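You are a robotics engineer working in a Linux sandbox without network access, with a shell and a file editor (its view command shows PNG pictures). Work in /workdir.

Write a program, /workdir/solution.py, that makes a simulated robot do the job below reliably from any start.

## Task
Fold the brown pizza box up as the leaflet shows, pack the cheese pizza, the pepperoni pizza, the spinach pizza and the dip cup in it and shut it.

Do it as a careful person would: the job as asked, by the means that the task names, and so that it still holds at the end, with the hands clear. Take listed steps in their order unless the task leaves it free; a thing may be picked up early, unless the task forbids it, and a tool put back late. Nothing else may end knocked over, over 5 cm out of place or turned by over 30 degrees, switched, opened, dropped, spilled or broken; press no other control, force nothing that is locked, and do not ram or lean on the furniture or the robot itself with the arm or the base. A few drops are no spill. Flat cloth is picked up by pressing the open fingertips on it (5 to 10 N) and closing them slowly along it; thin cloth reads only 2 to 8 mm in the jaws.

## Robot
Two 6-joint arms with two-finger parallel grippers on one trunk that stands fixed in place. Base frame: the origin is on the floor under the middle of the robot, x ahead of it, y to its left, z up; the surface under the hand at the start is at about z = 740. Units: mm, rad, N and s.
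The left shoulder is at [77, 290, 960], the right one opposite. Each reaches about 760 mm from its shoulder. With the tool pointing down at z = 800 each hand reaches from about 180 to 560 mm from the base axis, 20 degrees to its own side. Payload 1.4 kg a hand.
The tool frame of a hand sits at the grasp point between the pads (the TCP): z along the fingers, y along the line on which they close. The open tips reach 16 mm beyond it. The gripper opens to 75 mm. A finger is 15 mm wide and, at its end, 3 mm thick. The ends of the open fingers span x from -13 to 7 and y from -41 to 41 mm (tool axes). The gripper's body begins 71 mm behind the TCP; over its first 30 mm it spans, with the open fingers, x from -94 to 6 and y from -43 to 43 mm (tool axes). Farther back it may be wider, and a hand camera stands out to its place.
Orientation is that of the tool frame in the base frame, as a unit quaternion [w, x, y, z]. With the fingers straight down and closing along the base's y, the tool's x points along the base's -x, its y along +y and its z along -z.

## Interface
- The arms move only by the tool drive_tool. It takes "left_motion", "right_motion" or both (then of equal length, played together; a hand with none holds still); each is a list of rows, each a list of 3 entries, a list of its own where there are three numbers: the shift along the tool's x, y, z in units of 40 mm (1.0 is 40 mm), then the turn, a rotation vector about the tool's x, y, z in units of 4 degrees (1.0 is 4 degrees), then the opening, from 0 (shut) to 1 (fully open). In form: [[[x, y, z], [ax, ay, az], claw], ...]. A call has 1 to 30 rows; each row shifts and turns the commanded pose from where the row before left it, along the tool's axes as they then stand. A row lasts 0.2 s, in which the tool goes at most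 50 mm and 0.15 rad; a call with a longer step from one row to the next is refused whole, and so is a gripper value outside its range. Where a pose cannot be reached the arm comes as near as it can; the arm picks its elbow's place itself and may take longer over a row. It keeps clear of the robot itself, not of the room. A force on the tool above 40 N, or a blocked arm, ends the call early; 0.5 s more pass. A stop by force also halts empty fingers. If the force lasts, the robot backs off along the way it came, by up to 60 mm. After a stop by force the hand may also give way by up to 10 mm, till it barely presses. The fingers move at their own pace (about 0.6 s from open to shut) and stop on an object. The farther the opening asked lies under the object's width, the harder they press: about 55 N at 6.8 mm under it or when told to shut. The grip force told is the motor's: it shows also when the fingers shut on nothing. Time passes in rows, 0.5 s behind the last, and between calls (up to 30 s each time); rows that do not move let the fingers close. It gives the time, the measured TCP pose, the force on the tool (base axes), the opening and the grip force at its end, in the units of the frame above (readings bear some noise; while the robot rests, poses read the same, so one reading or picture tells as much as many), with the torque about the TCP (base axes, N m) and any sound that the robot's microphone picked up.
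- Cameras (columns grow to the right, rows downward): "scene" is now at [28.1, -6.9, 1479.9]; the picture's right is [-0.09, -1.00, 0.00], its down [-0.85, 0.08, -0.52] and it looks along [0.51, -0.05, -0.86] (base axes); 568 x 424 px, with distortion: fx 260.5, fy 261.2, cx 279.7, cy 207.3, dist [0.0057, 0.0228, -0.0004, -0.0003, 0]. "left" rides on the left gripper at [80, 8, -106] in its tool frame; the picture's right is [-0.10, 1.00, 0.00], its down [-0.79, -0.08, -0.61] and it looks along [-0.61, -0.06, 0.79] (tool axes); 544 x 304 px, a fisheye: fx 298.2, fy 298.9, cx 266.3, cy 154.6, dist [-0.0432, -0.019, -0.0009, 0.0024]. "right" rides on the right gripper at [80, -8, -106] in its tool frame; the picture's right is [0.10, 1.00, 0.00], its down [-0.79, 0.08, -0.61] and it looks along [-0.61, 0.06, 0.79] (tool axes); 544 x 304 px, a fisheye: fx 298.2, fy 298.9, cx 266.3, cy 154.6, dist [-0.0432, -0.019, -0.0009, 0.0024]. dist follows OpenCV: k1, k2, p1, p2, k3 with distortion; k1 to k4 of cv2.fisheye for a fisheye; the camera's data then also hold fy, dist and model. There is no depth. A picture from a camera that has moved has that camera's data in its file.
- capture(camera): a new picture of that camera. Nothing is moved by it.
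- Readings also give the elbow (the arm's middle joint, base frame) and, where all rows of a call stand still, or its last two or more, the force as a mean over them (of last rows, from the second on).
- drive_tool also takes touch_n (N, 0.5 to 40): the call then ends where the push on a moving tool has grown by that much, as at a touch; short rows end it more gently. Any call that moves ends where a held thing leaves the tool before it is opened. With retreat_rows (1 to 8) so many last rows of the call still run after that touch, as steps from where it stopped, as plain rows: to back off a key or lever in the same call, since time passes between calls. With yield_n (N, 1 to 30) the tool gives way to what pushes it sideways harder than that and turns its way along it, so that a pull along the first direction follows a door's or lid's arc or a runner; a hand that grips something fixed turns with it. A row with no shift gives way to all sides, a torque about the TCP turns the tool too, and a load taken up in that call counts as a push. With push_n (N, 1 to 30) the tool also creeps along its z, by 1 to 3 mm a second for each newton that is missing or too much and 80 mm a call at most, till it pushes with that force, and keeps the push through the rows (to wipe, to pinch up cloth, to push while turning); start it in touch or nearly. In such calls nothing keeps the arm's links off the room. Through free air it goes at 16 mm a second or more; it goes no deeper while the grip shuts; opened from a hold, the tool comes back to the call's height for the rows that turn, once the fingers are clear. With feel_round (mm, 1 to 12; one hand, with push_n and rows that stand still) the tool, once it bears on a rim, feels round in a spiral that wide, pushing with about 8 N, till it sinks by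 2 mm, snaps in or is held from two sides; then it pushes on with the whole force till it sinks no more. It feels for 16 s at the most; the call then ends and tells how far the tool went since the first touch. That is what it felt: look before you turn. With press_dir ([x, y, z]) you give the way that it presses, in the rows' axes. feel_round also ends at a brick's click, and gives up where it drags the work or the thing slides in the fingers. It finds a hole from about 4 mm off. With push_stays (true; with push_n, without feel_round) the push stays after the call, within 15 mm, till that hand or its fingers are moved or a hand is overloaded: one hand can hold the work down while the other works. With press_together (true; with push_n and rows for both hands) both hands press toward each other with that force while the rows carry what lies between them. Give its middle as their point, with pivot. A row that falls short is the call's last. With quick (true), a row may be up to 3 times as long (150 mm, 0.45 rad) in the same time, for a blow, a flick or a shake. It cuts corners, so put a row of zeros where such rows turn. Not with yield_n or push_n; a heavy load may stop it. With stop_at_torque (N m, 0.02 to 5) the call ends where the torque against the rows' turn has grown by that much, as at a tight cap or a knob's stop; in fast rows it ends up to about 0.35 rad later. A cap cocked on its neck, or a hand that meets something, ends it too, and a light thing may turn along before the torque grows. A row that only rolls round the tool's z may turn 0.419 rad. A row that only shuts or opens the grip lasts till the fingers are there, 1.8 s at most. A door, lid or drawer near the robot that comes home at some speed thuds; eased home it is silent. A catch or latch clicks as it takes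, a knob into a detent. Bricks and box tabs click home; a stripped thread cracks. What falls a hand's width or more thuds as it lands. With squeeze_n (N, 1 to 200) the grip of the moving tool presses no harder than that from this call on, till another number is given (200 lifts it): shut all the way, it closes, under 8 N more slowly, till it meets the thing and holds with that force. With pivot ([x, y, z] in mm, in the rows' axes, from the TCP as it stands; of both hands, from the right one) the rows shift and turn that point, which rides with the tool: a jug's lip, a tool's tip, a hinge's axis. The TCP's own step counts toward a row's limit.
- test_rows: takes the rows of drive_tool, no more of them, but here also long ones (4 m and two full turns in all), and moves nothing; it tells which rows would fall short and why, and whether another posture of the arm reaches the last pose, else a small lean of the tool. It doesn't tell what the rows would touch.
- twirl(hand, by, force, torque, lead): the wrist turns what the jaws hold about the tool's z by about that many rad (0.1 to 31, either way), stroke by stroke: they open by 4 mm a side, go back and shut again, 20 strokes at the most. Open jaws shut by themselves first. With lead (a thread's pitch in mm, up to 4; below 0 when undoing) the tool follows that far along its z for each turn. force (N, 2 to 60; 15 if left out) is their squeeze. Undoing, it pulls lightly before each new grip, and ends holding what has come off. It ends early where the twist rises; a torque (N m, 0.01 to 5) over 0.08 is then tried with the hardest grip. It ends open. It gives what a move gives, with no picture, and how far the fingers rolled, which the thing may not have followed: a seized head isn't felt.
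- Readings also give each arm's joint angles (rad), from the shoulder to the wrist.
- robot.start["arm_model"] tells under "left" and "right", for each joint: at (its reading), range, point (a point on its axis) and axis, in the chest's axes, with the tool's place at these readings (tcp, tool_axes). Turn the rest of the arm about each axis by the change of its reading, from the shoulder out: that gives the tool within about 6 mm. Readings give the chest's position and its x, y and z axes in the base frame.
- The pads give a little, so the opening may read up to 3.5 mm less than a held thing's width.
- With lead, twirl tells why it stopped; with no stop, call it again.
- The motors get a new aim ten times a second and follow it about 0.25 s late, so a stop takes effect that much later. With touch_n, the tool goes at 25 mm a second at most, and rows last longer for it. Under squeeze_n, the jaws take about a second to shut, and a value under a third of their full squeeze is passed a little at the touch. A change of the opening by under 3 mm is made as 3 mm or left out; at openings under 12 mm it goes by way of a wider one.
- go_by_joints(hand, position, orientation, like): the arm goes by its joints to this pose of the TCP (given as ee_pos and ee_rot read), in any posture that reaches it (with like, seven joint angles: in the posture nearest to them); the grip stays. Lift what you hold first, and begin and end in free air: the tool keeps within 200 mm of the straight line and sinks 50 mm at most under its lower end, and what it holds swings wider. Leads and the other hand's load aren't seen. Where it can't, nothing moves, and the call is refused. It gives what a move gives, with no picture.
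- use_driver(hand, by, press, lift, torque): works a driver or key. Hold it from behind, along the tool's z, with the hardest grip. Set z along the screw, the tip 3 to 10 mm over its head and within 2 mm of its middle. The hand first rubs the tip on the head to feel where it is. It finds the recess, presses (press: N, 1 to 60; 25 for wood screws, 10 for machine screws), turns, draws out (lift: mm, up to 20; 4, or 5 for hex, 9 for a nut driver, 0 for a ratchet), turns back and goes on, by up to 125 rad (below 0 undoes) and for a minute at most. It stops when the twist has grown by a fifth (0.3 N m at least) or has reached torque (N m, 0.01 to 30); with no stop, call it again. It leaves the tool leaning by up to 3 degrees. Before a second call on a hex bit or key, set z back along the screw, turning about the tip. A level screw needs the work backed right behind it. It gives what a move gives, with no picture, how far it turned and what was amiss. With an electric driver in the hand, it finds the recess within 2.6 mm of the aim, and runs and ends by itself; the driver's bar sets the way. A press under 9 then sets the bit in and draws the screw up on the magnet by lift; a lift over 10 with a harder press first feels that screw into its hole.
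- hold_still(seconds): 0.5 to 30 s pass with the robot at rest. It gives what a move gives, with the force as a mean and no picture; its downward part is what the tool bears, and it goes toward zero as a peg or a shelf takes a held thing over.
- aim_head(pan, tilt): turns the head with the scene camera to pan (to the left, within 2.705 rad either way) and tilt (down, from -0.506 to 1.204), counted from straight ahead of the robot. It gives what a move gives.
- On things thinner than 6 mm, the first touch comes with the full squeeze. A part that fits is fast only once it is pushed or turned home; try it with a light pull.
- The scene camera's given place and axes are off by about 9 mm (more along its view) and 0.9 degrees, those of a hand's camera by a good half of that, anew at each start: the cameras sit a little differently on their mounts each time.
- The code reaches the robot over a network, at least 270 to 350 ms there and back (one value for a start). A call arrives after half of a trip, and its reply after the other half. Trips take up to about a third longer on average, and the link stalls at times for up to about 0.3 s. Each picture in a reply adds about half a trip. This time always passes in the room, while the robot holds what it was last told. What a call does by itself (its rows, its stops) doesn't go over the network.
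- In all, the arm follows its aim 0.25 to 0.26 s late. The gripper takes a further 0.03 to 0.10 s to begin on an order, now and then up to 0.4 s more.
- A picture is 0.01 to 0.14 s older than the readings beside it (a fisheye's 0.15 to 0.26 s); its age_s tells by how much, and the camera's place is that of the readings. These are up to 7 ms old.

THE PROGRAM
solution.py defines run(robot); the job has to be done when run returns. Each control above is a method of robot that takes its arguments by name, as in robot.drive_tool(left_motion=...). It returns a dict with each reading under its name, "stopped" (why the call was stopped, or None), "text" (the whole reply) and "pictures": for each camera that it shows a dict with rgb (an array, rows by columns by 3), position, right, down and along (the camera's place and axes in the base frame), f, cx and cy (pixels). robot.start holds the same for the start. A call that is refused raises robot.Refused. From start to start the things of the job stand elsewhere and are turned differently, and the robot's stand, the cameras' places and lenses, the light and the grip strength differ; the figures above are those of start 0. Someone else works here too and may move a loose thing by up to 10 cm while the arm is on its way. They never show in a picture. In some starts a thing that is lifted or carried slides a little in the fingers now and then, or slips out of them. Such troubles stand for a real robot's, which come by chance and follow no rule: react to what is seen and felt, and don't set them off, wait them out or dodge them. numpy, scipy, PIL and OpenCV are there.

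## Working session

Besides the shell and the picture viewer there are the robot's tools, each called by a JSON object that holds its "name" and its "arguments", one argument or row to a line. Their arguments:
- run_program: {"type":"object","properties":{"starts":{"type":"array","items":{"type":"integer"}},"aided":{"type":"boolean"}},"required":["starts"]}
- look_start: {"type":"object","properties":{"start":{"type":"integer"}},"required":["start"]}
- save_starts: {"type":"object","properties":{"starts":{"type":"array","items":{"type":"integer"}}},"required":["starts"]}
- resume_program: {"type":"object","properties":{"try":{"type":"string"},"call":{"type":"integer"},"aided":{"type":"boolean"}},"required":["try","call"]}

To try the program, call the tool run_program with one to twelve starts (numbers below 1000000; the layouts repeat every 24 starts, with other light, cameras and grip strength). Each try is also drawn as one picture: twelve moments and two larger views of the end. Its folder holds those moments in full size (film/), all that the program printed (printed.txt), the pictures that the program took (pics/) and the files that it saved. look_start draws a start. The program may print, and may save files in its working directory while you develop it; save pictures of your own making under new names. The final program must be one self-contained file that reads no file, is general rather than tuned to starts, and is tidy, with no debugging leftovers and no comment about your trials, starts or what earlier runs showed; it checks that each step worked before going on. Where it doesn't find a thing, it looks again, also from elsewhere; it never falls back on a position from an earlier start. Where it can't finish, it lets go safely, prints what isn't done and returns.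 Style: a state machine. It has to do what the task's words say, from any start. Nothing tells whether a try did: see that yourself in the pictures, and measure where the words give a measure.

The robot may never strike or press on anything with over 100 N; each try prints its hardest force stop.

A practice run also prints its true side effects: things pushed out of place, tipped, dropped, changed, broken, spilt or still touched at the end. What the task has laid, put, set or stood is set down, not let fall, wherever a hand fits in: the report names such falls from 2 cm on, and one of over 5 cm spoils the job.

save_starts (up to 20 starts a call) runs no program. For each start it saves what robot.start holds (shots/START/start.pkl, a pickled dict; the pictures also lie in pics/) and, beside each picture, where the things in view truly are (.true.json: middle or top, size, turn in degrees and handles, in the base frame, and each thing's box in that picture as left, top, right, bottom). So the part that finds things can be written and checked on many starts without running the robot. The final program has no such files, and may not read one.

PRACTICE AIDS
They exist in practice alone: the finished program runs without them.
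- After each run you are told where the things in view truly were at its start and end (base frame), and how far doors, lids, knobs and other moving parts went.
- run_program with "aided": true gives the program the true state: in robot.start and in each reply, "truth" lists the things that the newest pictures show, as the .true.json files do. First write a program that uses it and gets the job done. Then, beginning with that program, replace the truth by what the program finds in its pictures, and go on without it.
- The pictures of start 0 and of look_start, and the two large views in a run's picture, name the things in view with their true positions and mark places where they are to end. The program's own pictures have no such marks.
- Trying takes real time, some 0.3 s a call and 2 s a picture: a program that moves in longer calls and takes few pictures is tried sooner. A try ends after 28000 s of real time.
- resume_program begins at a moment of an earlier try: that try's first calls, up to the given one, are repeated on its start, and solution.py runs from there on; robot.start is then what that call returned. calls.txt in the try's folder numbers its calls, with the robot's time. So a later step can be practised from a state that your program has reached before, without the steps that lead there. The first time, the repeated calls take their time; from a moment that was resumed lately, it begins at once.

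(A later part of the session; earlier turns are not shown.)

```bash
cd /workdir; cat src/f_pack*
```

```text
class Packer(Hands):
    """Also carries the things into the box and shuts it."""
    HOLD = 9.                                           # how high over its foot a thing is held
    AFAR, NEAR = V(24, 0, -68), V(0, 0, -30)            # from where it is looked at before, in tool axes

    def things_in(self, view):
        """The foot of each thing that a view shows on the table, on a board or in the box, but not in another one's place there."""
        feet = {}
        for thing, tops in sightings(view).items():
            for top in tops[::-1]:
                taken = any(other is not thing and self.box.holds(foot) and norm((top - foot)[:2]) < 38 for other, foot in self.feet.items())
                if top[0] > self.table_edge - 60 and self.before_leaflet(top) > -10 and not taken:
                    ground = TABLE + (CARD if self.box.holds(top) else BOARD)
                    feet[thing] = view.on_level(top, ground + thing.level) - thing.level * Z
        return feet

    def seek(self, thing):
        """Looks for a thing with the hands' cameras: where it was last seen, in the box and all over the table."""
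        spots = [(hand, V(x, y * hand.arm.side, TABLE)) for x, y in ((420, 90), (480, 330), (380, 470), (620, 420), (500, 620), (580, 200)) for hand in self.hands]
        last = self.feet.get(thing, self.box.centre)
        for hand, spot in [(self.hands[int(last[1] < 0)], last), *spots]:
            self.park(self.other(hand))
            aims = sorted(self.viewpoints(hand, [spot], (330,))[0], key=lambda aim: (aim.R @ hand.mount[1])[2, 2])
            aim = next((aim for aim in aims[:12] if self.route(hand, aim)[2] > 5), None)
            feet = self.things_in(self.look_from(hand, aim)) if aim else {}
            if thing in feet:
                return feet[thing]
        raise Trouble(f'the {thing.name} is not found')

    def side_grips(self, hand, middles, tilt, grip, obstacles):
        """The cost and the aim of the best way to hold something at one of these middles by its sides, with the tool tilted so."""
        turns = np.arange(-105, 106, 15)
        headings = np.degrees(np.arctan2(*(middles - hand.arm.base).T[1::-1]))[:, None] + turns
        R = rot(Z, headings) @ rot(Y, -tilt) @ frame(-Z, -X)
        q, gaps = hand.joints(middles[:, None], R, PADS), []
        for shift in (0, 35 * Z, 70 * Z, 8 * Z + R @ self.AFAR):
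            above = hand.joints(middles[:, None] + shift, R, PADS)
            gaps.append(self.clearance(hand, np.nan_to_num(above), grip, obstacles))
        gaps = np.min(gaps, 0)
        costs = np.where((gaps > 1) & (slack(q) > 2), np.maximum(16 - gaps, 0) / 3 + np.maximum(15 - slack(q), 0) / 6 + (turns / 70) ** 2, np.inf)
        return [(row.min(), Aim(middle, axes[row.argmin()], grip, PADS)) for row, middle, axes in zip(costs, middles, R)]

    def plan_transfer(self, thing, foot, tilts=(0, 12, 22, 30, 36, 42, 47, 51, 54)):
        """The best hand with its aims for taking a thing up and for setting it down in a free corner of the box."""
        obstacles, best = self.obstacles(), (np.inf,)
        spots = [self.box.at(x, y, CARD) for x in (-41, 41) for y in (-37, 41)]
        spots = np.array([spot for spot in spots if all(norm(spot - other) > 58 for other in self.feet.values())]).reshape(-1, 3)
        for hand, tilt in itertools.product(self.hands, tilts):
            (cost, pick), = self.side_grips(hand, foot[None] + self.HOLD * Z, tilt, 1., obstacles)
            if cost < np.inf:
                for more, place in self.side_grips(hand, spots + (self.HOLD + 2) * Z, tilt, (thing.width + 9) / 75, obstacles):
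                    more += 3 * ((place.point - self.box.centre)[1] * hand.arm.side < 0)
                    best = min(best, (cost + more + (tilt / 25) ** 2, hand, pick, place, tilt), key=lambda option: option[0])
        if best[0] == np.inf:
            raise NoRoom(f'the {thing.name} cannot be taken into the box')
        say('transfer', thing.name, round(best[0], 1), best[1].name, best[4], (best[3].point - self.box.centre) @ self.box.axes, best[2].R[:, 0].round(2), best[3].R[:, 0].round(2))
        return best[1:4]

    def approach(self, thing, foot):
        """Brings a hand right before the thing, with a look from afar and one from there. Gives the plan for it."""
        for _ in range(4):
            hand, pick, place = self.plan_transfer(thing, foot)
            self.park(self.other(hand))
            view = self.look_from(hand, pick.shifted(pick.R @ self.AFAR + 8 * Z))
            expected = foot + thing.level * Z
            seen = (locate(view, thing, top) for top in (*sightings(view, expected[2] - TABLE, 2)[thing][:3], expected))
            before, foot = foot, next((spot for spot in seen if spot is not None), None)
            if foot is None:
                raise Trouble(f'the {thing.name} is not found')
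            say('seen', thing.name, foot, 'moved', norm(before - foot), truly(thing))
            pick = pick.but(point=foot + self.HOLD * Z)
            near = pick.shifted(pick.R @ self.NEAR + 8 * Z)
            if norm(foot - before) < 30 and min(slack(hand.command(aim)) for aim in (pick, near)) > 0:
                shift = drift(view, self.look_from(hand, near), foot + thing.level * Z)
                if shift is not None:
                    foot = foot + shift
                    if min(slack(hand.command(aim.shifted(shift))) for aim in (pick, near)) > -1:
                        return hand, pick.shifted(shift), place
        raise Trouble(f'the {thing.name} does not stay in place')

    def take(self, hand, thing, pick):
        """Shuts the fingers gently on the thing."""
        self.move(hand, pick.shifted(-25 * pick.R[:, 2] + 4 * Z), speed=10)
        self.settle(hand, pick)
        peek(hand, 'width')
        for _ in range(4):
            width = hand.width
            self.move(hand, hand.aim.but(grip=0.), still=3, squeeze_n=3.2)
            if width - hand.width < 1 or abs(hand.width - thing.width + 1) < 2:
                break
        say('width', hand.width)
        peek(hand, 'width')
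        if not -10 < hand.width - thing.width < 3:
            raise Trouble(f'the fingers have missed the {thing.name}')
        self.move(hand, hand.aim, still=2, squeeze_n=5)
        say('width', hand.width)
        hand.cargo = thing

    def settle(self, hand, aim):
        """Goes to an aim, and makes up for what the arm falls short by."""
        self.move(hand, aim.shifted(4 * Z), speed=7, still=2)
        lag = aim.point + 4 * Z - hand.now(aim.tip).point
        self.move(hand, aim.shifted(np.clip(lag, -5, 5) * [.6, .6, 1]), speed=3, still=2)

    def set_down(self, hand, place):
        """Lowers the thing till it all but stands, lets it go and rises."""
        self.settle(hand, place.but(grip=0.))
        hand.cargo = None
        self.move(hand, hand.aim.but(grip=place.grip), still=4)
        self.move(hand, hand.aim.shifted(55 * Z), speed=10, squeeze_n=25)

    def transfer(self, thing, foot):
        self.feet.pop(thing, None)
        hand, pick, place = self.approach(thing, foot)
        self.take(hand, thing, pick)
        try:
            self.move(hand, hand.aim.shifted(20 * Z), speed=6)
            self.travel(hand, place.shifted(25 * Z, grip=0.))
            self.expect_box()
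        except Trouble:
            if hand.width > thing.width - 12:
                self.travel(hand, pick.shifted(25 * Z, grip=0.))
                self.set_down(hand, pick)
            raise
        if hand.width < thing.width - 12:
            raise Trouble(f'the {thing.name} has slipped out of the fingers')
        self.set_down(hand, place)
        self.feet[thing] = place.point - (self.HOLD + 2) * Z

    def slide(self, hand, aim, by):
        """Presses on a board at the aim and slides it so far. Gives the arguments that undo this."""
        self.press(hand, aim, 8)
        self.move(hand, hand.aim.shifted(by, force=4 * unit(by) - 8 * Z), speed=6, still=2)
        self.move(hand, hand.aim.but(point=hand.now().point, force=-8 * Z))
        self.let_up(hand)
        return hand, aim.shifted(by), -by

    def pull(self, foot, spots):
        """Draws a board nearer, by one of these spots in line with the thing on it."""
        hand = min(self.hands, key=lambda hand: norm(foot - hand.arm.base))
        way = unit((hand.arm.base - foot) * [1, 1, 0])
        costs = norm(spots - foot - 100 * way) / 10 + np.where(cdist(spots, list(self.feet.values()) + [foot]).min(1) < 45, np.inf, 0)
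        _, aim = self.stances(hand, spots, costs, self.obstacles(), limit=15)
        if aim is None or norm((foot - hand.arm.base)[:2]) < 620:
            raise Trouble('the thing cannot be brought within reach')
        return self.slide(hand, aim, 70 * way)

    def shut(self):
        """One hand lowers the lid. The other keeps the box from sliding, then pushes the flap in and guides it down.
        Its fingers rub sideways on the flap meanwhile, so that it does not stick to them."""
        pusher, guide = self.hands[::self.box.lid_side]
        lid = Lid(self.box)
        way = [*np.linspace((max(lid.slope, 55), np.clip(lid.rest, 40, 60)), (113, 90), 10), *((slope, 90) for slope in range(116, 162, 3))]
        style = min(itertools.product((1, -1), (0, -12, 12)),
                    key=lambda style: self.strain(pusher, [lid.lower(*style, *mark) for mark in way[::4]]) + self.variety())
        aims, stop = [lid.lower(*style, *mark) for mark in way], lid.guide(197, 36, 0, 20)

        def together(guided, held):
            self.follow({guide: guided, pusher: [held.but(force=held.force - aim.force) for aim in guided]}, speed=4, still=2, squeeze_n=25)

        self.travel(guide, lid.guide(220, 36, 0, 20))
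        self.travel(pusher, aims[0].shifted(130 * lid.out))
        self.expect_box()
        self.unsettle(5, 1.5)
        self.follow({pusher: [aims[0].shifted(15 * lid.out)], guide: [stop]})
        for part in (aims[:10], aims[10:]):
            self.follow({pusher: part, guide: [stop.but(force=-aim.force * [1, 1, 0]) for aim in part]}, speed=8, still=2, squeeze_n=25)
            peek(guide, 'upright', 0)
        for _ in range(5):
            say('slope', V(*lid.felt_by(pusher)))
            if pusher.force[2] > 20:
                raise Trouble('the lid does not go down')
            if (short := 161 - lid.felt_by(pusher)[1]) > 1.5:
                self.move(pusher, pusher.aim.shifted(-.8 * short * Z), speed=3, still=2)
        held, slid = pusher.aim, lid.felt_by(pusher)[0]
        self.move(guide, lid.guide(212 - slid, 36, 0, 20), lid.guide(220 - slid, 64), speed=6, still=2)
        peek(guide, 'beside', 0); say('slope', V(*lid.felt_by(pusher)))
        together([lid.guide(204 - slid, 64), lid.guide(193 - slid, 61, 2), lid.guide(179 - slid, 56, 4)], held)
        for _ in range(2):
            lag = (lid.guide(179 - lid.felt_by(pusher)[0], 56).point - guide.now(stop.tip).point) @ lid.out
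            together([guide.aim.shifted(np.clip(lag, -4, 6) * lid.out)], held)
        peek(guide, 'tuck', 0); say('slope', V(*lid.felt_by(pusher)))
        ramp = guide.aim
        for _ in range(10):
            if (slope := lid.felt_by(pusher)[1]) < 173:
                held = lid.lower(*style, min(slope + 17, 183))
                together([ramp.but(grip=.3)] * 3 + [ramp] * 3, held)
                peek(guide, 'rub', 0); say('slope', V(*lid.felt_by(pusher)))
        together([ramp.shifted(4 * Z, force=0 * Z), ramp.shifted(4 * Z - 30 * lid.out, force=0 * Z)], held)
        peek(guide, 'free', 0); say('slope', V(*lid.felt_by(pusher)))
        self.wait(10)
        back = [lid.lower(*style, *mark).but(force=0 * Z) for mark in ((170, 90), *way[::-4])]
        self.move(pusher, *back, back[-1].shifted(60 * lid.out + 30 * Z), speed=8)
        self.let_up(guide)
        self.assume()
```

```bash
cd /workdir; cat src/f_hands*
```

```text
# ---------------------------------------------------------------- what the hands do

def leanings(tilts, ways=8, rolls=8):
    """Tool axes that lean from plumb by each of these tilts, all ways round and in all rolls, and the tilt of each."""
    circle = lambda n: rot(Z, np.arange(n) * 360 / n)[:, :, 0]
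    pairs = [(rot(axis, tilt) @ plumb(way), tilt) for tilt in tilts for axis in circle(ways if tilt else 1) for way in circle(rolls)]
    return tuple(np.array(part) for part in zip(*pairs))


class Crease:
    """The crease of a panel, across from a point of its free edge."""
    SPRING = .026    # N mm for each degree that it is bent from its rest and each mm of its length

    def __init__(self, box, name, spot):
        _, at, out, _ = PANELS[name]
        flat = box.folded({name: 0})
        self.name, self.width = name, (spot - at) @ out
        self.foot = flat.place(name, spot - out * self.width)
        self.out, self.up = flat.ways(name)
        self.length = np.ptp(PANELS[name][3] @ np.cross(out, Z)[:2])
        self.rest = box.angles[name]

    def along(self, angle):
        return self.out * np.cos(np.radians(angle)) + self.up * np.sin(np.radians(angle))

    def normal(self, angle):
        return self.along(angle + 90)

    def at(self, angle, radius, behind=0.):
        return self.foot + self.along(angle) * radius - self.normal(angle) * behind

    def angle_of(self, point):
        return np.degrees(np.arctan2((point - self.foot) @ self.up, (point - self.foot) @ self.out)) % 360

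    def moment(self, angle):
        """What it takes to bend it so far: it springs, and beyond a limit it also takes a set."""
        return self.SPRING * self.length * np.clip(angle - self.rest, 0, .4 * angle + 7)

    def scoop(self, sign, lean, end, hangs, pry):
        """Strokes by which the outer finger of the open hand takes a panel up and bends it over. A panel that lies on the table is
        first pried up by a push of so many newtons on its edge, so that the finger can get under it."""
        def aim(angle, under, push, shift=0 * Z, bears=1):
            grip = np.interp(angle, (55, 100), (1, .45))
            tip = V(4, 37.5 * grip * sign, 16)
            point = self.at(angle, self.width) - np.interp(angle, (35, 90), (under, 12)) * Z
            point = point if angle < 90 else self.at(angle, self.width - np.interp(angle, (90, 120), (12, 16)), 1.5)
            level = np.interp(angle, (35, 60, 120, 145, 170), (push, *bend * V(1, 1, .74, .32)))
            level *= np.clip((angle - self.rest + 10) / 50, 0, 1) if self.rest > 30 else 1
            force = Z * np.interp(angle, (0, 10, 45, 100, 130, 170), (3, 8, 7, 0, -.9 * bend, -1.6 * bend)) - self.out * level
            force = force * bears if point[2] > TABLE + .5 or hangs else V(*force[:2] * bears, -7)
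            return Aim(point + shift, rot(self.out, lean) @ plumb(self.out, sign * Y, tip), grip, tip, force, springy=angle > 65)

        strokes, start, bend = [], self.rest * (self.rest > 15), 1.8 * self.length / self.width
        if not start and not hangs:
            up = [aim(angle, 1.5, pry) for angle in range(5, 36, 5)] + [aim(30, 1.5, 12), aim(25, 1.5, 4), aim(22, 1.5, 0, 15 * self.out, 0)]
            strokes = [[aim(0, 1.5, 0, 8 * self.out, 0)], [aim(0, 1.5, 6), aim(0, 1.5, .9 * pry)], up]
            start = 9
        under = 8 if hangs else min(1.5 + self.width * np.sin(np.radians(start)), 12)
        marks = [start] + [mark for mark in (40, 76, 96, 114, 125, 135, 145, 155) if start + 15 < mark < end - 5] + [end]
        arcs = [[aim(angle, under, 10) for angle in np.linspace(a, b, int((b - a) / 6) + 2)[1:]] for a, b in zip(marks, marks[1:])]
        arcs[0][:1] = aim(start, under, 12).steps_to(arcs[0][0], 8)
        if end > 130:
            arcs.append([arcs[-1][-1].but(force=2.6 * bend * self.normal(end + 8), springy=False)])
        back = np.linspace(end, .6 * end - 18, 6)[1:]
        return [*strokes, [aim(start, under, 0, (12 + start / 20) * self.out, 0)], [aim(start, under, 12)], *arcs,
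                [aim(angle, 12, 0, bears=max(2 - k, 0) / 3) for k, angle in enumerate(back)] + [aim(back[-1], 12, 0, 5 * self.out + 25 * Z, 0)]]

    def roll(self, sign, lean, first, end, rest, righting):
        """Strokes by which a hand takes an upright ear loosely between its fingers, from above, and rolls it round its crease.
        To spare the wrist's range, the hand stands aslant to the ear till that has reached the first angle.
        The roll pushes a loose side out, so the hand at last pinches the ear and draws the side in by so many degrees."""
        down = np.cross(self.out, self.up) * -np.sign(np.cross(self.out, self.up)[2])

        def aim(angle, grip=.2, pushes=1):
            slant = np.clip(first - angle, 0, 48)
            R = lean @ frame(down, sign * self.along(angle + slant))
            play = max(6 - slant / 25 - 10 * abs(R[:, 2] @ self.normal(angle)) / (R[:, 2] @ down), 0)
            return Aim(self.at(angle, 38, -play * pushes) + 9.5 * down, R, grip + .25 * np.tan(np.radians(slant)), V(2, 0, 6), squeeze=10)

        way = [aim(angle) for angle in np.linspace(self.rest, end, 20)[1:]]
        way[-1] = way[-1].but(force=self.normal(end) * self.moment(end) / 38, exact=True)
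        held = aim(rest, 0, 0)
        drawn = held.shifted(np.radians(righting) * (30 * self.along(90) + 46 * down))
        righted = [held] * 6 + held.steps_to(drawn.but(force=3 * down), 6) + [drawn.but(force=3 * down)] * 10
        return [[aim(self.rest, .5, 0)], [aim(self.rest, .2, 0)], way,
                [aim(angle, .2, 0) for angle in np.linspace(end, rest, 8)] + (righted if righting else [])
                + [drawn.but(grip=.35)] * 2 + [held.shifted(-35 * down, grip=.35)]]


class Front(Crease):
    """The front wall, the wall top and the inner wall, which roll up together. The curl is the sum of the upper two creases."""
    SPRING, INNER = .04, 44.2

    def __init__(self, box, x):
        super().__init__(box, 'front wall', V(x, -144.5, 0))
        self.curl = box.angles['wall top'] + box.angles['inner wall']

    def touch(self, wall, curl, radius, behind=0.):
        """A point of the inner wall, and the force there that holds all three creases so."""
        top = 3.5 * self.along(wall + np.clip(curl - 10, curl / 2, 96))
        knee = self.at(wall, self.width) + top
        point = knee + top + radius * self.along(wall + curl) - behind * self.normal(wall + curl)
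        levers = np.cross(np.cross(self.out, self.up), [point - self.foot, point - knee])
        moments = self.moment(wall), np.interp(curl - self.curl, (0, 24, 100), (0, 170, 250))
        return point, levers.T @ np.linalg.solve(levers @ levers.T + 30 * np.eye(2), moments)

    def scoop(self, sign, lean):
        """Strokes by which the outer finger of the open hand pries the edge up, gets under it and bends all three creases."""
        def aim(wall, curl, under, push, shift=0 * Z, bears=1):
            grip = np.interp(wall + curl, (70, 130), (1, .45))
            tip = V(4, 37.5 * grip * sign, 16)
            point, force = self.touch(wall, curl, self.INNER) if wall + curl < 90 else self.touch(wall, curl, self.INNER - 12, 1.5)
            force = force - np.interp(wall, (20, 50), (push, 0)) * unit(point - self.foot) + np.interp(wall, (30, 55), (5, 0)) * Z
            point = point - np.interp(wall + curl, (40, 89, 90), (under, max(under, 12 * (under > 2)), 0)) * Z
            force = force * bears if point[2] > TABLE + .5 else V(*force[:2] * bears, -7)
            return Aim(point + shift, rot(self.out, lean) @ plumb(self.out, sign * Y, tip), grip, tip, force)

        strokes, wall, curl = [], self.rest, self.curl
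        if wall + curl / 2 < 14:
            beside, grasp = aim(0, 0, 1.5, 0, 8 * self.out, 0), [aim(0, 0, 1.5, 11)]
            pry = lambda *pairs: [aim(0, 0, 1.5, 7)] + [aim(a, .9 * a, 1.5, push) for a, push in pairs]
            strokes = [[beside], grasp, pry((2, 5), (4, 5), (7, 5), (4, 4), (2, 2)) + [aim(1, 1, 1.5, 0, 3 * self.out, 0), beside], grasp,
                       pry(*((a, 5) for a in (2, 4, 7, 10, 14, 18, 22, 26, 30)), (22, 3), (15, 1)) + [aim(12, 8, 1.5, 0, 6 * self.out, 0)]]
            wall, curl = 8, 2
        way = [(a, np.interp(a, (wall, 45, 90), (curl, max(curl, 36), 66))) for a in np.arange(90, wall + 2, -5)[::-1]] + [(90, c) for c in range(72, 103, 6)]
        arc = [aim(a, c, 12, 2) for a, c in way]
        back = [aim(a, c, 12, 0, bears=max(1 - k / 4, 0)) for k, (a, c) in enumerate(np.linspace(way[-1], (45, 42), 7))]
        return [*strokes, [aim(wall, curl, 12, 0, 9 * self.out, 0)], [aim(wall, curl, 12, 3)], arc[:5], arc[5:-6], arc[-6:], back + [back[-1].shifted(8 * self.out + 25 * Z)]]

    def tuck(self, sign, lean):
        """Strokes by which one finger curls the inner wall over and down, while the other comes to bear on the front wall's top.
        The jaws shut aslant, which lifts the inner wall, so that its tabs slide over the floor and do not jam."""
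        corner = self.at(90, self.width + .5, 1.5)

        def aim(wall, curl, behind=1.5):
            point, force = self.touch(wall, curl, 33, behind)
            R = rot(np.cross(Z, self.out), -np.interp(curl, (105, 145), (0, 17))) @ rot(self.out, lean) @ plumb(np.cross(self.out, Z) * sign)
            grip = (58 if curl <= 100 else (point - corner) @ R[:, 1] * sign + np.interp(curl, (118, 145), (19, 0))) / 75
            tip = V(4, (37.5 * grip + np.interp(wall + curl, (150, 180), (3, 0))) * sign, 16)
            force = force if curl < 100 else -np.interp(curl, (120, 145), (1, 4)) * self.out - np.interp(curl, (125, 145), (8, 13)) * Z
            return Aim(point, R, grip, tip, force)

        way = np.linspace((self.rest, self.curl), (90, np.clip(self.curl + 34, 78, 98)), 9)
        last = aim(90, 155).by_tip(TIPS).but(force=-4 * self.out - 6 * Z, squeeze=45)
        shut = last.shifted(7 * sign * -last.R[:, 1], grip=0., force=-5 * self.out - 12 * Z)
        seated = shut.shifted(4 * self.out + Z, R=rot(np.cross(self.out, Z), 10) @ shut.R, force=-3 * self.out - 18 * Z)
        away = seated.but(grip=.5, force=0 * Z)
        return [[aim(*way[0], 14).but(force=0 * Z)], [aim(*pair) for pair in way], [aim(90, c) for c in range(int(way[-1][1]) + 6, 121, 6)],
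                [aim(90, c) for c in range(125, 156, 5)], [last, last.towards(shut, .5)] + [shut] * 8, [seated] * 4,
                [seated.but(squeeze=13)] * 6, [seated.but(squeeze=8)] * 6, [away] * 3 + [away.shifted(-38 * away.R[:, 2])]]


class Lid(Crease):
    """The back wall and the lid, which rise together, and the flap at their end. The slope is the sum of the first two creases."""
    LENGTH, FLAP = 183.3, 39.3

    def __init__(self, box):
        super().__init__(box, 'back wall', V(0, 144.4, 0))
        self.slope, self.flap = self.rest + box.angles['lid'], box.angles['flap']
        self.hinge = np.cross(self.out, Z)

    def touch(self, wall, slope, radius, behind=0.):
        return self.at(wall, self.width) + radius * self.along(slope) - behind * self.normal(slope)

    def push(self, sign, lean, wall, slope, radius, tilt, grip=0., off=0.):
        """The aim of a hand whose upper finger stands on the lid's outside."""
        R = rot(self.out, lean) @ rot(self.hinge, -tilt) @ plumb(self.out, sign * Y)
        return Aim(self.touch(wall, slope, radius, 2 + off), R, grip, V(2, -sign * (37.5 * grip + 2), 16))

    def lift(self, sign, lean):
        """Strokes by which a hand lifts the lid by its flap, so that it stays off the table, then gets under it,
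        slides down past its crease and brings the back wall upright."""
        def pinch(slope, grip=0., off=0.):
            along = self.along(slope + self.flap)
            R = rot(self.normal(slope + self.flap), lean) @ frame(-along, sign * self.hinge)
            return Aim(self.touch(.4 * slope, slope, self.LENGTH) + (self.FLAP - 17 + off) * along, R, grip, squeeze=14)

        def aim(wall, slope, radius, bears=1):
            tilt = np.interp(slope, (30, 58), (38, 62))
            under = (self.LENGTH - radius) * np.tan(np.radians(max(102 - tilt - slope, 0)))
            pushed = self.push(self.roll_of(pinch(0)), 0, wall, slope, radius, tilt, off=min(under, 25))
            return pushed.but(force=bears * self.normal(slope) * self.moment(wall) / (radius + self.width))

        def way(*marks):
            return [aim(*mark) for a, b in zip(marks, marks[1:]) for mark in np.linspace(a, b, 6)[1:]]

        start, under, raised, near = max(self.slope, 0), (5, 11, 163), (30, 58, 163), (50, 61, -2)
        first, back = aim(*under, 0), [aim(wall, wall + 11, -4, 0) for wall in (80, 65, 50)]
        strokes = [[pinch(start, .6, 30), pinch(start, .6)], [pinch(start)] * 4, [pinch(slope) for slope in np.linspace(start, 58, 12)[1:]],
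                   [pinch(slope) for slope in (46, 34, 22)] + [pinch(20, .5)] * 2 + [pinch(20, .5, 35)]] if self.slope < 14 else []
        return [*strokes, [first.shifted(60 * self.out + 130 * Z), first.shifted(60 * self.out), first], way(under, raised),
                way(raised, (37, 62, 90), near), way(near, (70, 81, -6), (93, 104, -6)), back + [back[-1].shifted(150 * self.out + 50 * Z)]]

    def roll_of(self, aim):
        return np.sign(aim.R[:, 1] @ self.out)

    def lower(self, sign, lean, slope, wall=90):
        """The aim of an open hand whose lower finger keeps the back wall upright, so that the wings pass the ears,
        while its upper finger pushes the lid over."""
        tilt = np.interp(slope, (55, 80, 113, 122, 140, 156, 172), (62, 72, 72, 65, 49, 36, 24))
        upper = np.interp(slope, (60, 110, 130, 180), (0, 1.3, 3.2, 4.2))
        lower = np.interp(wall, (60, 90), (0, 4)) * np.interp(slope, (113, 150), (1, 0))
        pushed = self.push(sign, lean, wall, slope, 55, tilt, np.interp(slope, (125, 155), (.92, .78)))
        return pushed.but(force=upper * self.normal(slope) - lower * self.out)

    def felt_by(self, hand):
        """How far the box has slid toward its back, and the lid's slope, from the fingertips of the hand that lowers it."""
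        tip = hand.aim.tip
        slid = (hand.now(tip * [1, 0, 1] - np.sign(tip) * Y * hand.width / 2).point - self.foot) @ self.out - CARD / 2
        lever = hand.now(tip).point - self.at(90, self.width) - slid * self.out
        return slid, np.degrees(np.arctan2(lever @ Z, lever @ self.out) % (2 * np.pi) + 1 / norm(lever))

    def guide(self, before, height, push=0., tilt=-1.):
        """The aim of open fingers whose sides make a steep ramp for the flap's edge, so far before the lid's crease and so high."""
        point = self.foot - before * self.out + (height - CARD / 2) * Z
        return Aim(point, frame(rot(self.hinge, tilt) @ -Z, self.out), .9, V(6, 0, 15), push * self.out)


class Hands(Rig):
    """Looks, presses and folds."""
    AXES, TILTS = leanings((0, 15, 30, 42, 54))

    def stances(self, hand, points, costs, obstacles, avoid=None, limit=50., grip=0.):
< truncated lines 226-245 >
...hand, aim, depth=15.):
        """Comes down on the surface that lies about at the aim. Tells whether it is there."""
        self.move(hand, aim.shifted(5 * Z), speed=10)
        free = hand.force[2]
        for down in np.arange(1, depth, 1.7):
            self.move(hand, aim.shifted(-down * Z), speed=3)
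            if hand.force[2] > np.clip(free + 3, 4.5, 6):
                self.felt(hand, aim.point[2] - .5)
                return True
        return False

    def press(self, hand, aim, force):
        """Presses the shut fingertips on the card."""
        self.travel(hand, aim.shifted(16 * Z))
        if not self.land(hand, aim):
            raise Trouble('nothing is felt under the fingertips')
        self.move(hand, hand.aim.but(point=V(*hand.aim.point[:2], hand.now().point[2]), force=-Z * force), still=2)
        self.bear_down(hand, force)

    def bear_down(self, hand, force):
        """Goes a little deeper till the hand presses down with about that force."""
        for _ in range(3):
            short = force - (hand.force[2] - hand.load()[2]) / 2
            if short > 2.5:
                self.move(hand, hand.aim.shifted(-Z * min(short / 2, 4)), speed=1.5, still=2)

    def expect_box(self):
        """Makes sure that nobody has moved the box since it was last looked at."""
        if self.whereabouts(self.view(), [self.box], 130, 300):
            raise Trouble('the box is not where it was')

    def whereabouts(self, view, guesses, span, margin=60):
        """The box's rough place if a view shows it, by that margin, away from where it is thought to be, else None."""
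        plan = Plan(view)
        score, box = plan.search([guess.moved(*guess.centre[:2], guess.yaw + turn) for guess in guesses for turn in range(-48, 49, 3)], span)
        if self.box: say('whereabouts', (box.centre - self.box.centre)[:2], box.yaw - self.box.yaw, score - plan.search(guesses, 4)[0])
        return box if not self.box or score > plan.search(guesses, 4)[0] + margin else None

    def let_up(self, *hands):
        """Ends a press without dragging the card."""
        self.follow({hand: [hand.aim.shifted(4 * Z, force=0 * Z), hand.aim.shifted(30 * Z, force=0 * Z)] for hand in hands}, speed=9)

    def bearing(self, stance, aims):
        """The aims of a working hand and of the other, which presses the card down and bears against it.
        The level part of each force is turned toward that other hand, so that the box does not swing round."""
        pairs = []
        for aim in aims:
            level, toward = aim.force * [1, 1, 0], unit((stance.point - aim.point) * [1, 1, 0])
            if not stance.grip and level @ toward > .8 * norm(level) > 0:
                level = toward * (level @ level) / (level @ toward)
            pairs.append((aim.but(force=level + aim.force[2] * Z), stance.but(force=stance.force[2] * Z - .6 * level)))
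        return zip(*pairs)

    def work(self, hand, aims, **options):
        holder = self.other(hand)
        self.follow(dict(zip((hand, holder), self.bearing(holder.aim, aims))), **options)

    def viewpoints(self, hand, targets, distances):
        """Aims from which the hand's camera sees one of the targets just ahead of the open fingers, and their joints."""
        R = self.AXES[self.TILTS < 45][:, None, None]
        offset = hand.mount[0] - TIPS + V(-.44, 0, .9) * V(*distances)[:, None]
        points = np.array(targets)[:, None] - apply(R, offset)
        R = np.broadcast_to(R, (*points.shape, 3)).reshape(-1, 3, 3)
        points = points.reshape(-1, 3)
        q, other = hand.joints(points, R, TIPS), self.other(hand)
        good = np.flatnonzero((slack(q) > 8) & (points[:, 2] > TABLE + 75))
        good = good[(self.clearance(hand, q[good], 1, self.obstacles()) > 25)
                    & (gap(hand.balls(q[good], 1, GUARD), other.balls(other.sent, other.aim.grip, GUARD)) > 25)]
        return [Aim(points[i], R[i], 1.) for i in good], q[good]

    def look_from(self, hand, aim):
        self.travel(hand, aim)
        self.move(hand, aim, still=2)
        return self.view(hand)

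    def vantage(self, names, earlier):
        """The hand and the aim, away from those of the earlier views, from which the edges best show how these creases stand.
        An edge shows well by its flutes or against the table."""
        box, options = self.box, []
        moving = box.carried(names[:1])
        motions = np.array([box.folded({name: box.angles[name] + 1}).rim[0] - box.rim[0] for name in names])
        target = box.rim[0][box.CUT & moving].mean(0)
        for hand in self.hands:
            for aim in self.viewpoints(hand, [target], (200, 250))[0]:
                view = hand.lens_at(aim)
                index, point, across, backed = view.outline(box, box.CUT)
                ground = view.on_level(point, TABLE)
                clear = ~backed & (ground[:, 0] > self.table_edge + 10) & (self.before_leaflet(ground) > 0)
                weight = np.where(clear | ((box.rim[2][index] * unit(view.p - point)).sum(1) > .4), 1, .3)
                shifts = ((view.project(point + motions[:, index]) - view.project(point)) * across).sum(-1) * weight * moving[index]
                told = np.linalg.slogdet(shifts @ shifts.T + np.eye(len(names)))[1] / len(names) + np.log((clear & ~moving[index]).sum() + 10)
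                told -= sum(6 * max(.7 - norm(unit(view.p - target) - unit(other.p - target)), 0) for other in earlier)
                options.append((told - abs(hand.command(aim) - hand.q).max() / 5, hand, aim))
        for _, hand, aim in sorted(options, key=lambda option: -option[0])[:20]:
            if self.route(hand, aim)[2] > 5:
                return hand, aim
        raise Trouble('no hand can get a view of the box')

    def calibrate(self, hand, looks=6):
        """Looks at the flat blank from the postures that show much of it and tell most about the arm's errors."""
        first, views = 12 * self.hands.index(hand), []
        aims, q = self.viewpoints(hand, [self.box.at(x, y) for x in (-50, 50) for y in (-110, 0, 120, 250)], (230, 290))
        shown = np.array([hand.lens_at(aim).shows(self.box.rim[0][self.box.CUT][::6], 20).mean() for aim in aims])
        seen = np.array([hand.dependence(joints) for joints in q]) / np.repeat([1.2, .3], 3)[:, None]
        known, told = np.linalg.inv(self.doubt[first:first + 12, first:first + 12]), seen.transpose(0, 2, 1) @ seen
        for _ in range(looks):
            choice = (np.linalg.slogdet(known + told)[1] - .25 * abs(q - hand.q).max(1) - 6 * np.maximum(.55 - shown, 0)).argmax()
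            known, shown[choice] = known + told[choice], 0
            views.append(self.look_from(hand, aims[choice]))
        shifts = [shift for view in views if (shift := hand.camera_shift(view)) is not None]
        hand.shift = np.median(shifts, 0) if shifts else hand.shift
        for view in views:
            hand.place_camera(view)
            looks -= self.fit(view, least=.75)
        if looks > 2:
            raise Trouble(f'the {hand.name} camera does not find the blank')

    def drag(self, goal, spots):
        """Slides the box to the goal with both hands pressed on it, each on one of its flat spots. They creep on the card,
        so they go farther than it does, and the more so where it has stayed behind before."""
        box, stance, avoid = self.box, {}, None
        shift = 1.3 * (goal.centre - box.centre) + 8 * min(self.failures, 3) * unit(goal.centre - box.centre)
        way = [box.moved(*(box.centre + shift * share)[:2], box.yaw + (goal.yaw - box.yaw) * share * 1.5) for share in np.linspace(0, 1, 7)]
        for hand, flat in zip(self.hands[::-box.lid_side], spots):
            ends = np.array([[end.at(x, y, CARD) for x, y in flat] for end in (box, way[-1])])
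            reach = norm((ends - hand.arm.base)[..., :2])
            nearest = ends[..., 0].min(0)
            costs = np.maximum(reach - 430, 0).sum(0) / 40 + np.maximum(375 - nearest, 0) / 6 + 99 * (nearest < self.table_edge + 20)
            _, aim = self.stances(hand, ends[0], costs, self.obstacles(), avoid)
            if aim is None:
                raise Trouble('no place to press on the box')
            spot = (aim.point - box.centre) @ box.axes
            stance[hand] = spot, aim
            avoid = hand.sweep([aim.but(point=step.at(*spot)) for step in way])
        for hand, (_, aim) in stance.items():
            self.press(hand, aim, 10)
        plans = {}
        for hand, (spot, _) in stance.items():
            points = [hand.aim.point + step.at(*spot) - box.at(*spot) for step in way]
            pulls = 4.3 * unit(np.gradient(points, axis=0))
            plans[hand] = [hand.aim.but(point=point, force=pull - 10 * Z) for point, pull in zip(points, pulls)]
        self.box = goal
        self.unsettle(10, 2.5)
        self.follow(plans, speed=8, still=2)
        for _ in range(2):
            lags = {hand: (aims[-1].point - hand.now().point) * [1, 1, 0] for hand, aims in plans.items()}
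            self.follow({hand: [hand.aim.shifted((lag + 4 * unit(lag)) * (lag @ hand.aim.force > 0))] for hand, lag in lags.items()}, speed=6, still=2)
        self.follow({hand: [hand.aim.but(point=hand.now().point, force=-10 * Z)] for hand in plans}, speed=8)
        self.let_up(*self.hands)

    def brace(self, worker, aims, spots, boxes, limit, grip):
        """The cost and the aim of the best press for the other hand while the worker goes through its aims.
        Shut fingertips have to stand in the line of the push; the arms had better not cross, nor press close to the table's edge."""
        points = np.array([self.box.at(x, y, CARD) for x, y in spots])
        start = max(aims, key=lambda aim: norm(aim.force[:2]))
        off_line = np.degrees(np.arccos(np.clip(unit((points - start.point)[:, :2]) @ unit(start.force[:2]), -1, 1))) * (not grip)
        costs = (off_line / 16) ** 2 + norm(points - start.point) / 150 + self.variety(len(points))
        costs += np.maximum((points - start.point)[:, 1] * worker.arm.side - 40, 0) / 30 + np.maximum(self.table_edge + 45 - points[:, 0], 0) / 8
        costs[(points[:, 0] < self.table_edge + 15 + 35 * grip) | (off_line > 33)] = np.inf
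        for thing, foot in self.feet.items():
            costs[norm(points - foot) < thing.width / 2 + 12 + 37 * grip] = np.inf
        hands, (centres, radii) = (worker, self.other(worker)), worker.sweep(aims)
        for margin in (0, 8, 16, 30):
            cost, stance = self.stances(hands[1], points, costs, self.obstacles(*boxes), (centres, radii + margin), limit, grip)
            if not stance or min(gap(*(hand.balls(hand.command(aim), aim.grip, GUARD) for hand, aim in zip(hands, pair)))
                                 for pair in zip(*self.bearing(stance.but(force=-25 * Z), aims))) > 13:
                return cost, stance
        return limit, None

    def strain(self, hand, aims):
        """How awkward these aims are for a hand; endless where it cannot go through them."""
        q = np.array([hand.joints(aim.point, aim.R, aim.tip) for aim in aims])
        loaded = min(slack(hand.command(aim)) for aim in aims)
        if slack(q).min() < 2 or loaded < -2:
            return np.inf
        grips, loose = np.array([aim.grip for aim in aims]), self.obstacles(None)
        standing = self.box.folded(dict.fromkeys(self.outcomes[-1], 0)).balls
        over = gap(hand.balls(q, grips, HULL[HULL[:, 3] < -45]), standing).min()
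        room = min(self.clearance(hand, q, grips, loose).min(), gap(hand.ends(q, grips), loose).min() - 3, over - 3)
        return np.inf if room < -1 else max(20 - slack(q).min(), 0) / 8 + max(3 - loaded, 0) / 2 + max(6 - room, 0) / 4 + max(22 - over, 0) / 10

    def variety(self, size=None):
        """A little chance in the costs, so that a step that has failed is tried in another way."""
        return self.chance.random(size) * min(self.failures, 3)

    def team(self, options, spots, boxes, grip=0.):
        """Of the options (cost, hand, parts of its aims), the best together with a press of the other hand on one of the spots."""
        best = 20., None
        options = [(cost + self.strain(hand, sum(parts, [])[::2]) + self.variety(), hand, parts) for cost, hand, parts in options]
        for cost, hand, parts in sorted(options, key=lambda option: option[0])[:16]:
            if cost + 1 < best[0]:
                aims = sum((part[::-3] for part in parts), [parts[0][0], parts[0][0].shifted(25 * Z)])
                more, stance = self.brace(hand, aims, spots, boxes, best[0] - cost, grip)
                if stance:
                    best = cost + more, (hand, parts, stance)
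        if best[1] is None:
            raise NoRoom('the two hands find no room')
        hand, parts, stance = best[1]
        say('team', round(best[0], 1), hand.name, (parts[0][0].point - self.box.centre) @ self.box.axes, parts[0][0].R[:, 2].round(2).tolist(), 'holder', (stance.point - self.box.centre) @ self.box.axes, stance.R[:, 2].round(2).tolist())
        return best[1]

    def bend(self, hand, strokes, stance, press, dwell, far_enough=lambda tip: False, more=0.):
        """One hand presses the card down; the other makes its strokes on a panel till its fingertip has gone far enough, with so many
        newtons more than planned where the card springs. It dwells before the last stroke, which lets the panel go."""
        holder, first, offset, slips = self.other(hand), strokes[0][0].but(force=0 * Z), 0 * Z, 0
        self.park(hand)
        self.unsettle(3, 1)
        self.press(holder, stance, press)
        self.expect_box()
        self.travel(hand, first.shifted(22 * Z))
        if strokes[0][0].force[2] < 0 and self.land(hand, first):
            offset = (hand.now(first.tip).point[2] - TABLE) * Z
        for stroke in strokes[:-1]:
            aims = [aim.shifted(offset, force=aim.force + more * aim.springy * unit(aim.force * [1, 1, 0])) for aim in stroke]
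            self.work(hand, aims, speed=5, squeeze_n=stroke[-1].squeeze)
            peek(hand, 'stroke')
            tip = hand.now(hand.aim.tip).point
            if hand.aim.springy and far_enough(tip):
                break
            ahead = (tip - hand.aim.point) @ unit(hand.aim.force * [1, 1, 0])
            more += .15 * (np.clip(ahead, 0, 12) - ahead) * hand.aim.springy
            slips = (slips + 1) * (ahead > 20)
            if slips > 1 or ahead > 45:
                self.work(hand, [hand.aim.but(force=0 * Z)], speed=10)
                raise Trouble('the finger has slipped off the card')
        for _ in range(2 * hand.aim.exact):
            self.work(hand, [hand.aim.shifted(.8 * np.clip(aims[-1].point - hand.now(hand.aim.tip).point, -8, 8))], speed=3, still=2)
        peek(hand, 'over', 0)
        self.wait(dwell)
        self.work(hand, strokes[-1], speed=10, squeeze_n=strokes[-1][-1].squeeze)
        self.assume()
        self.park(hand)
        self.let_up(holder)
```

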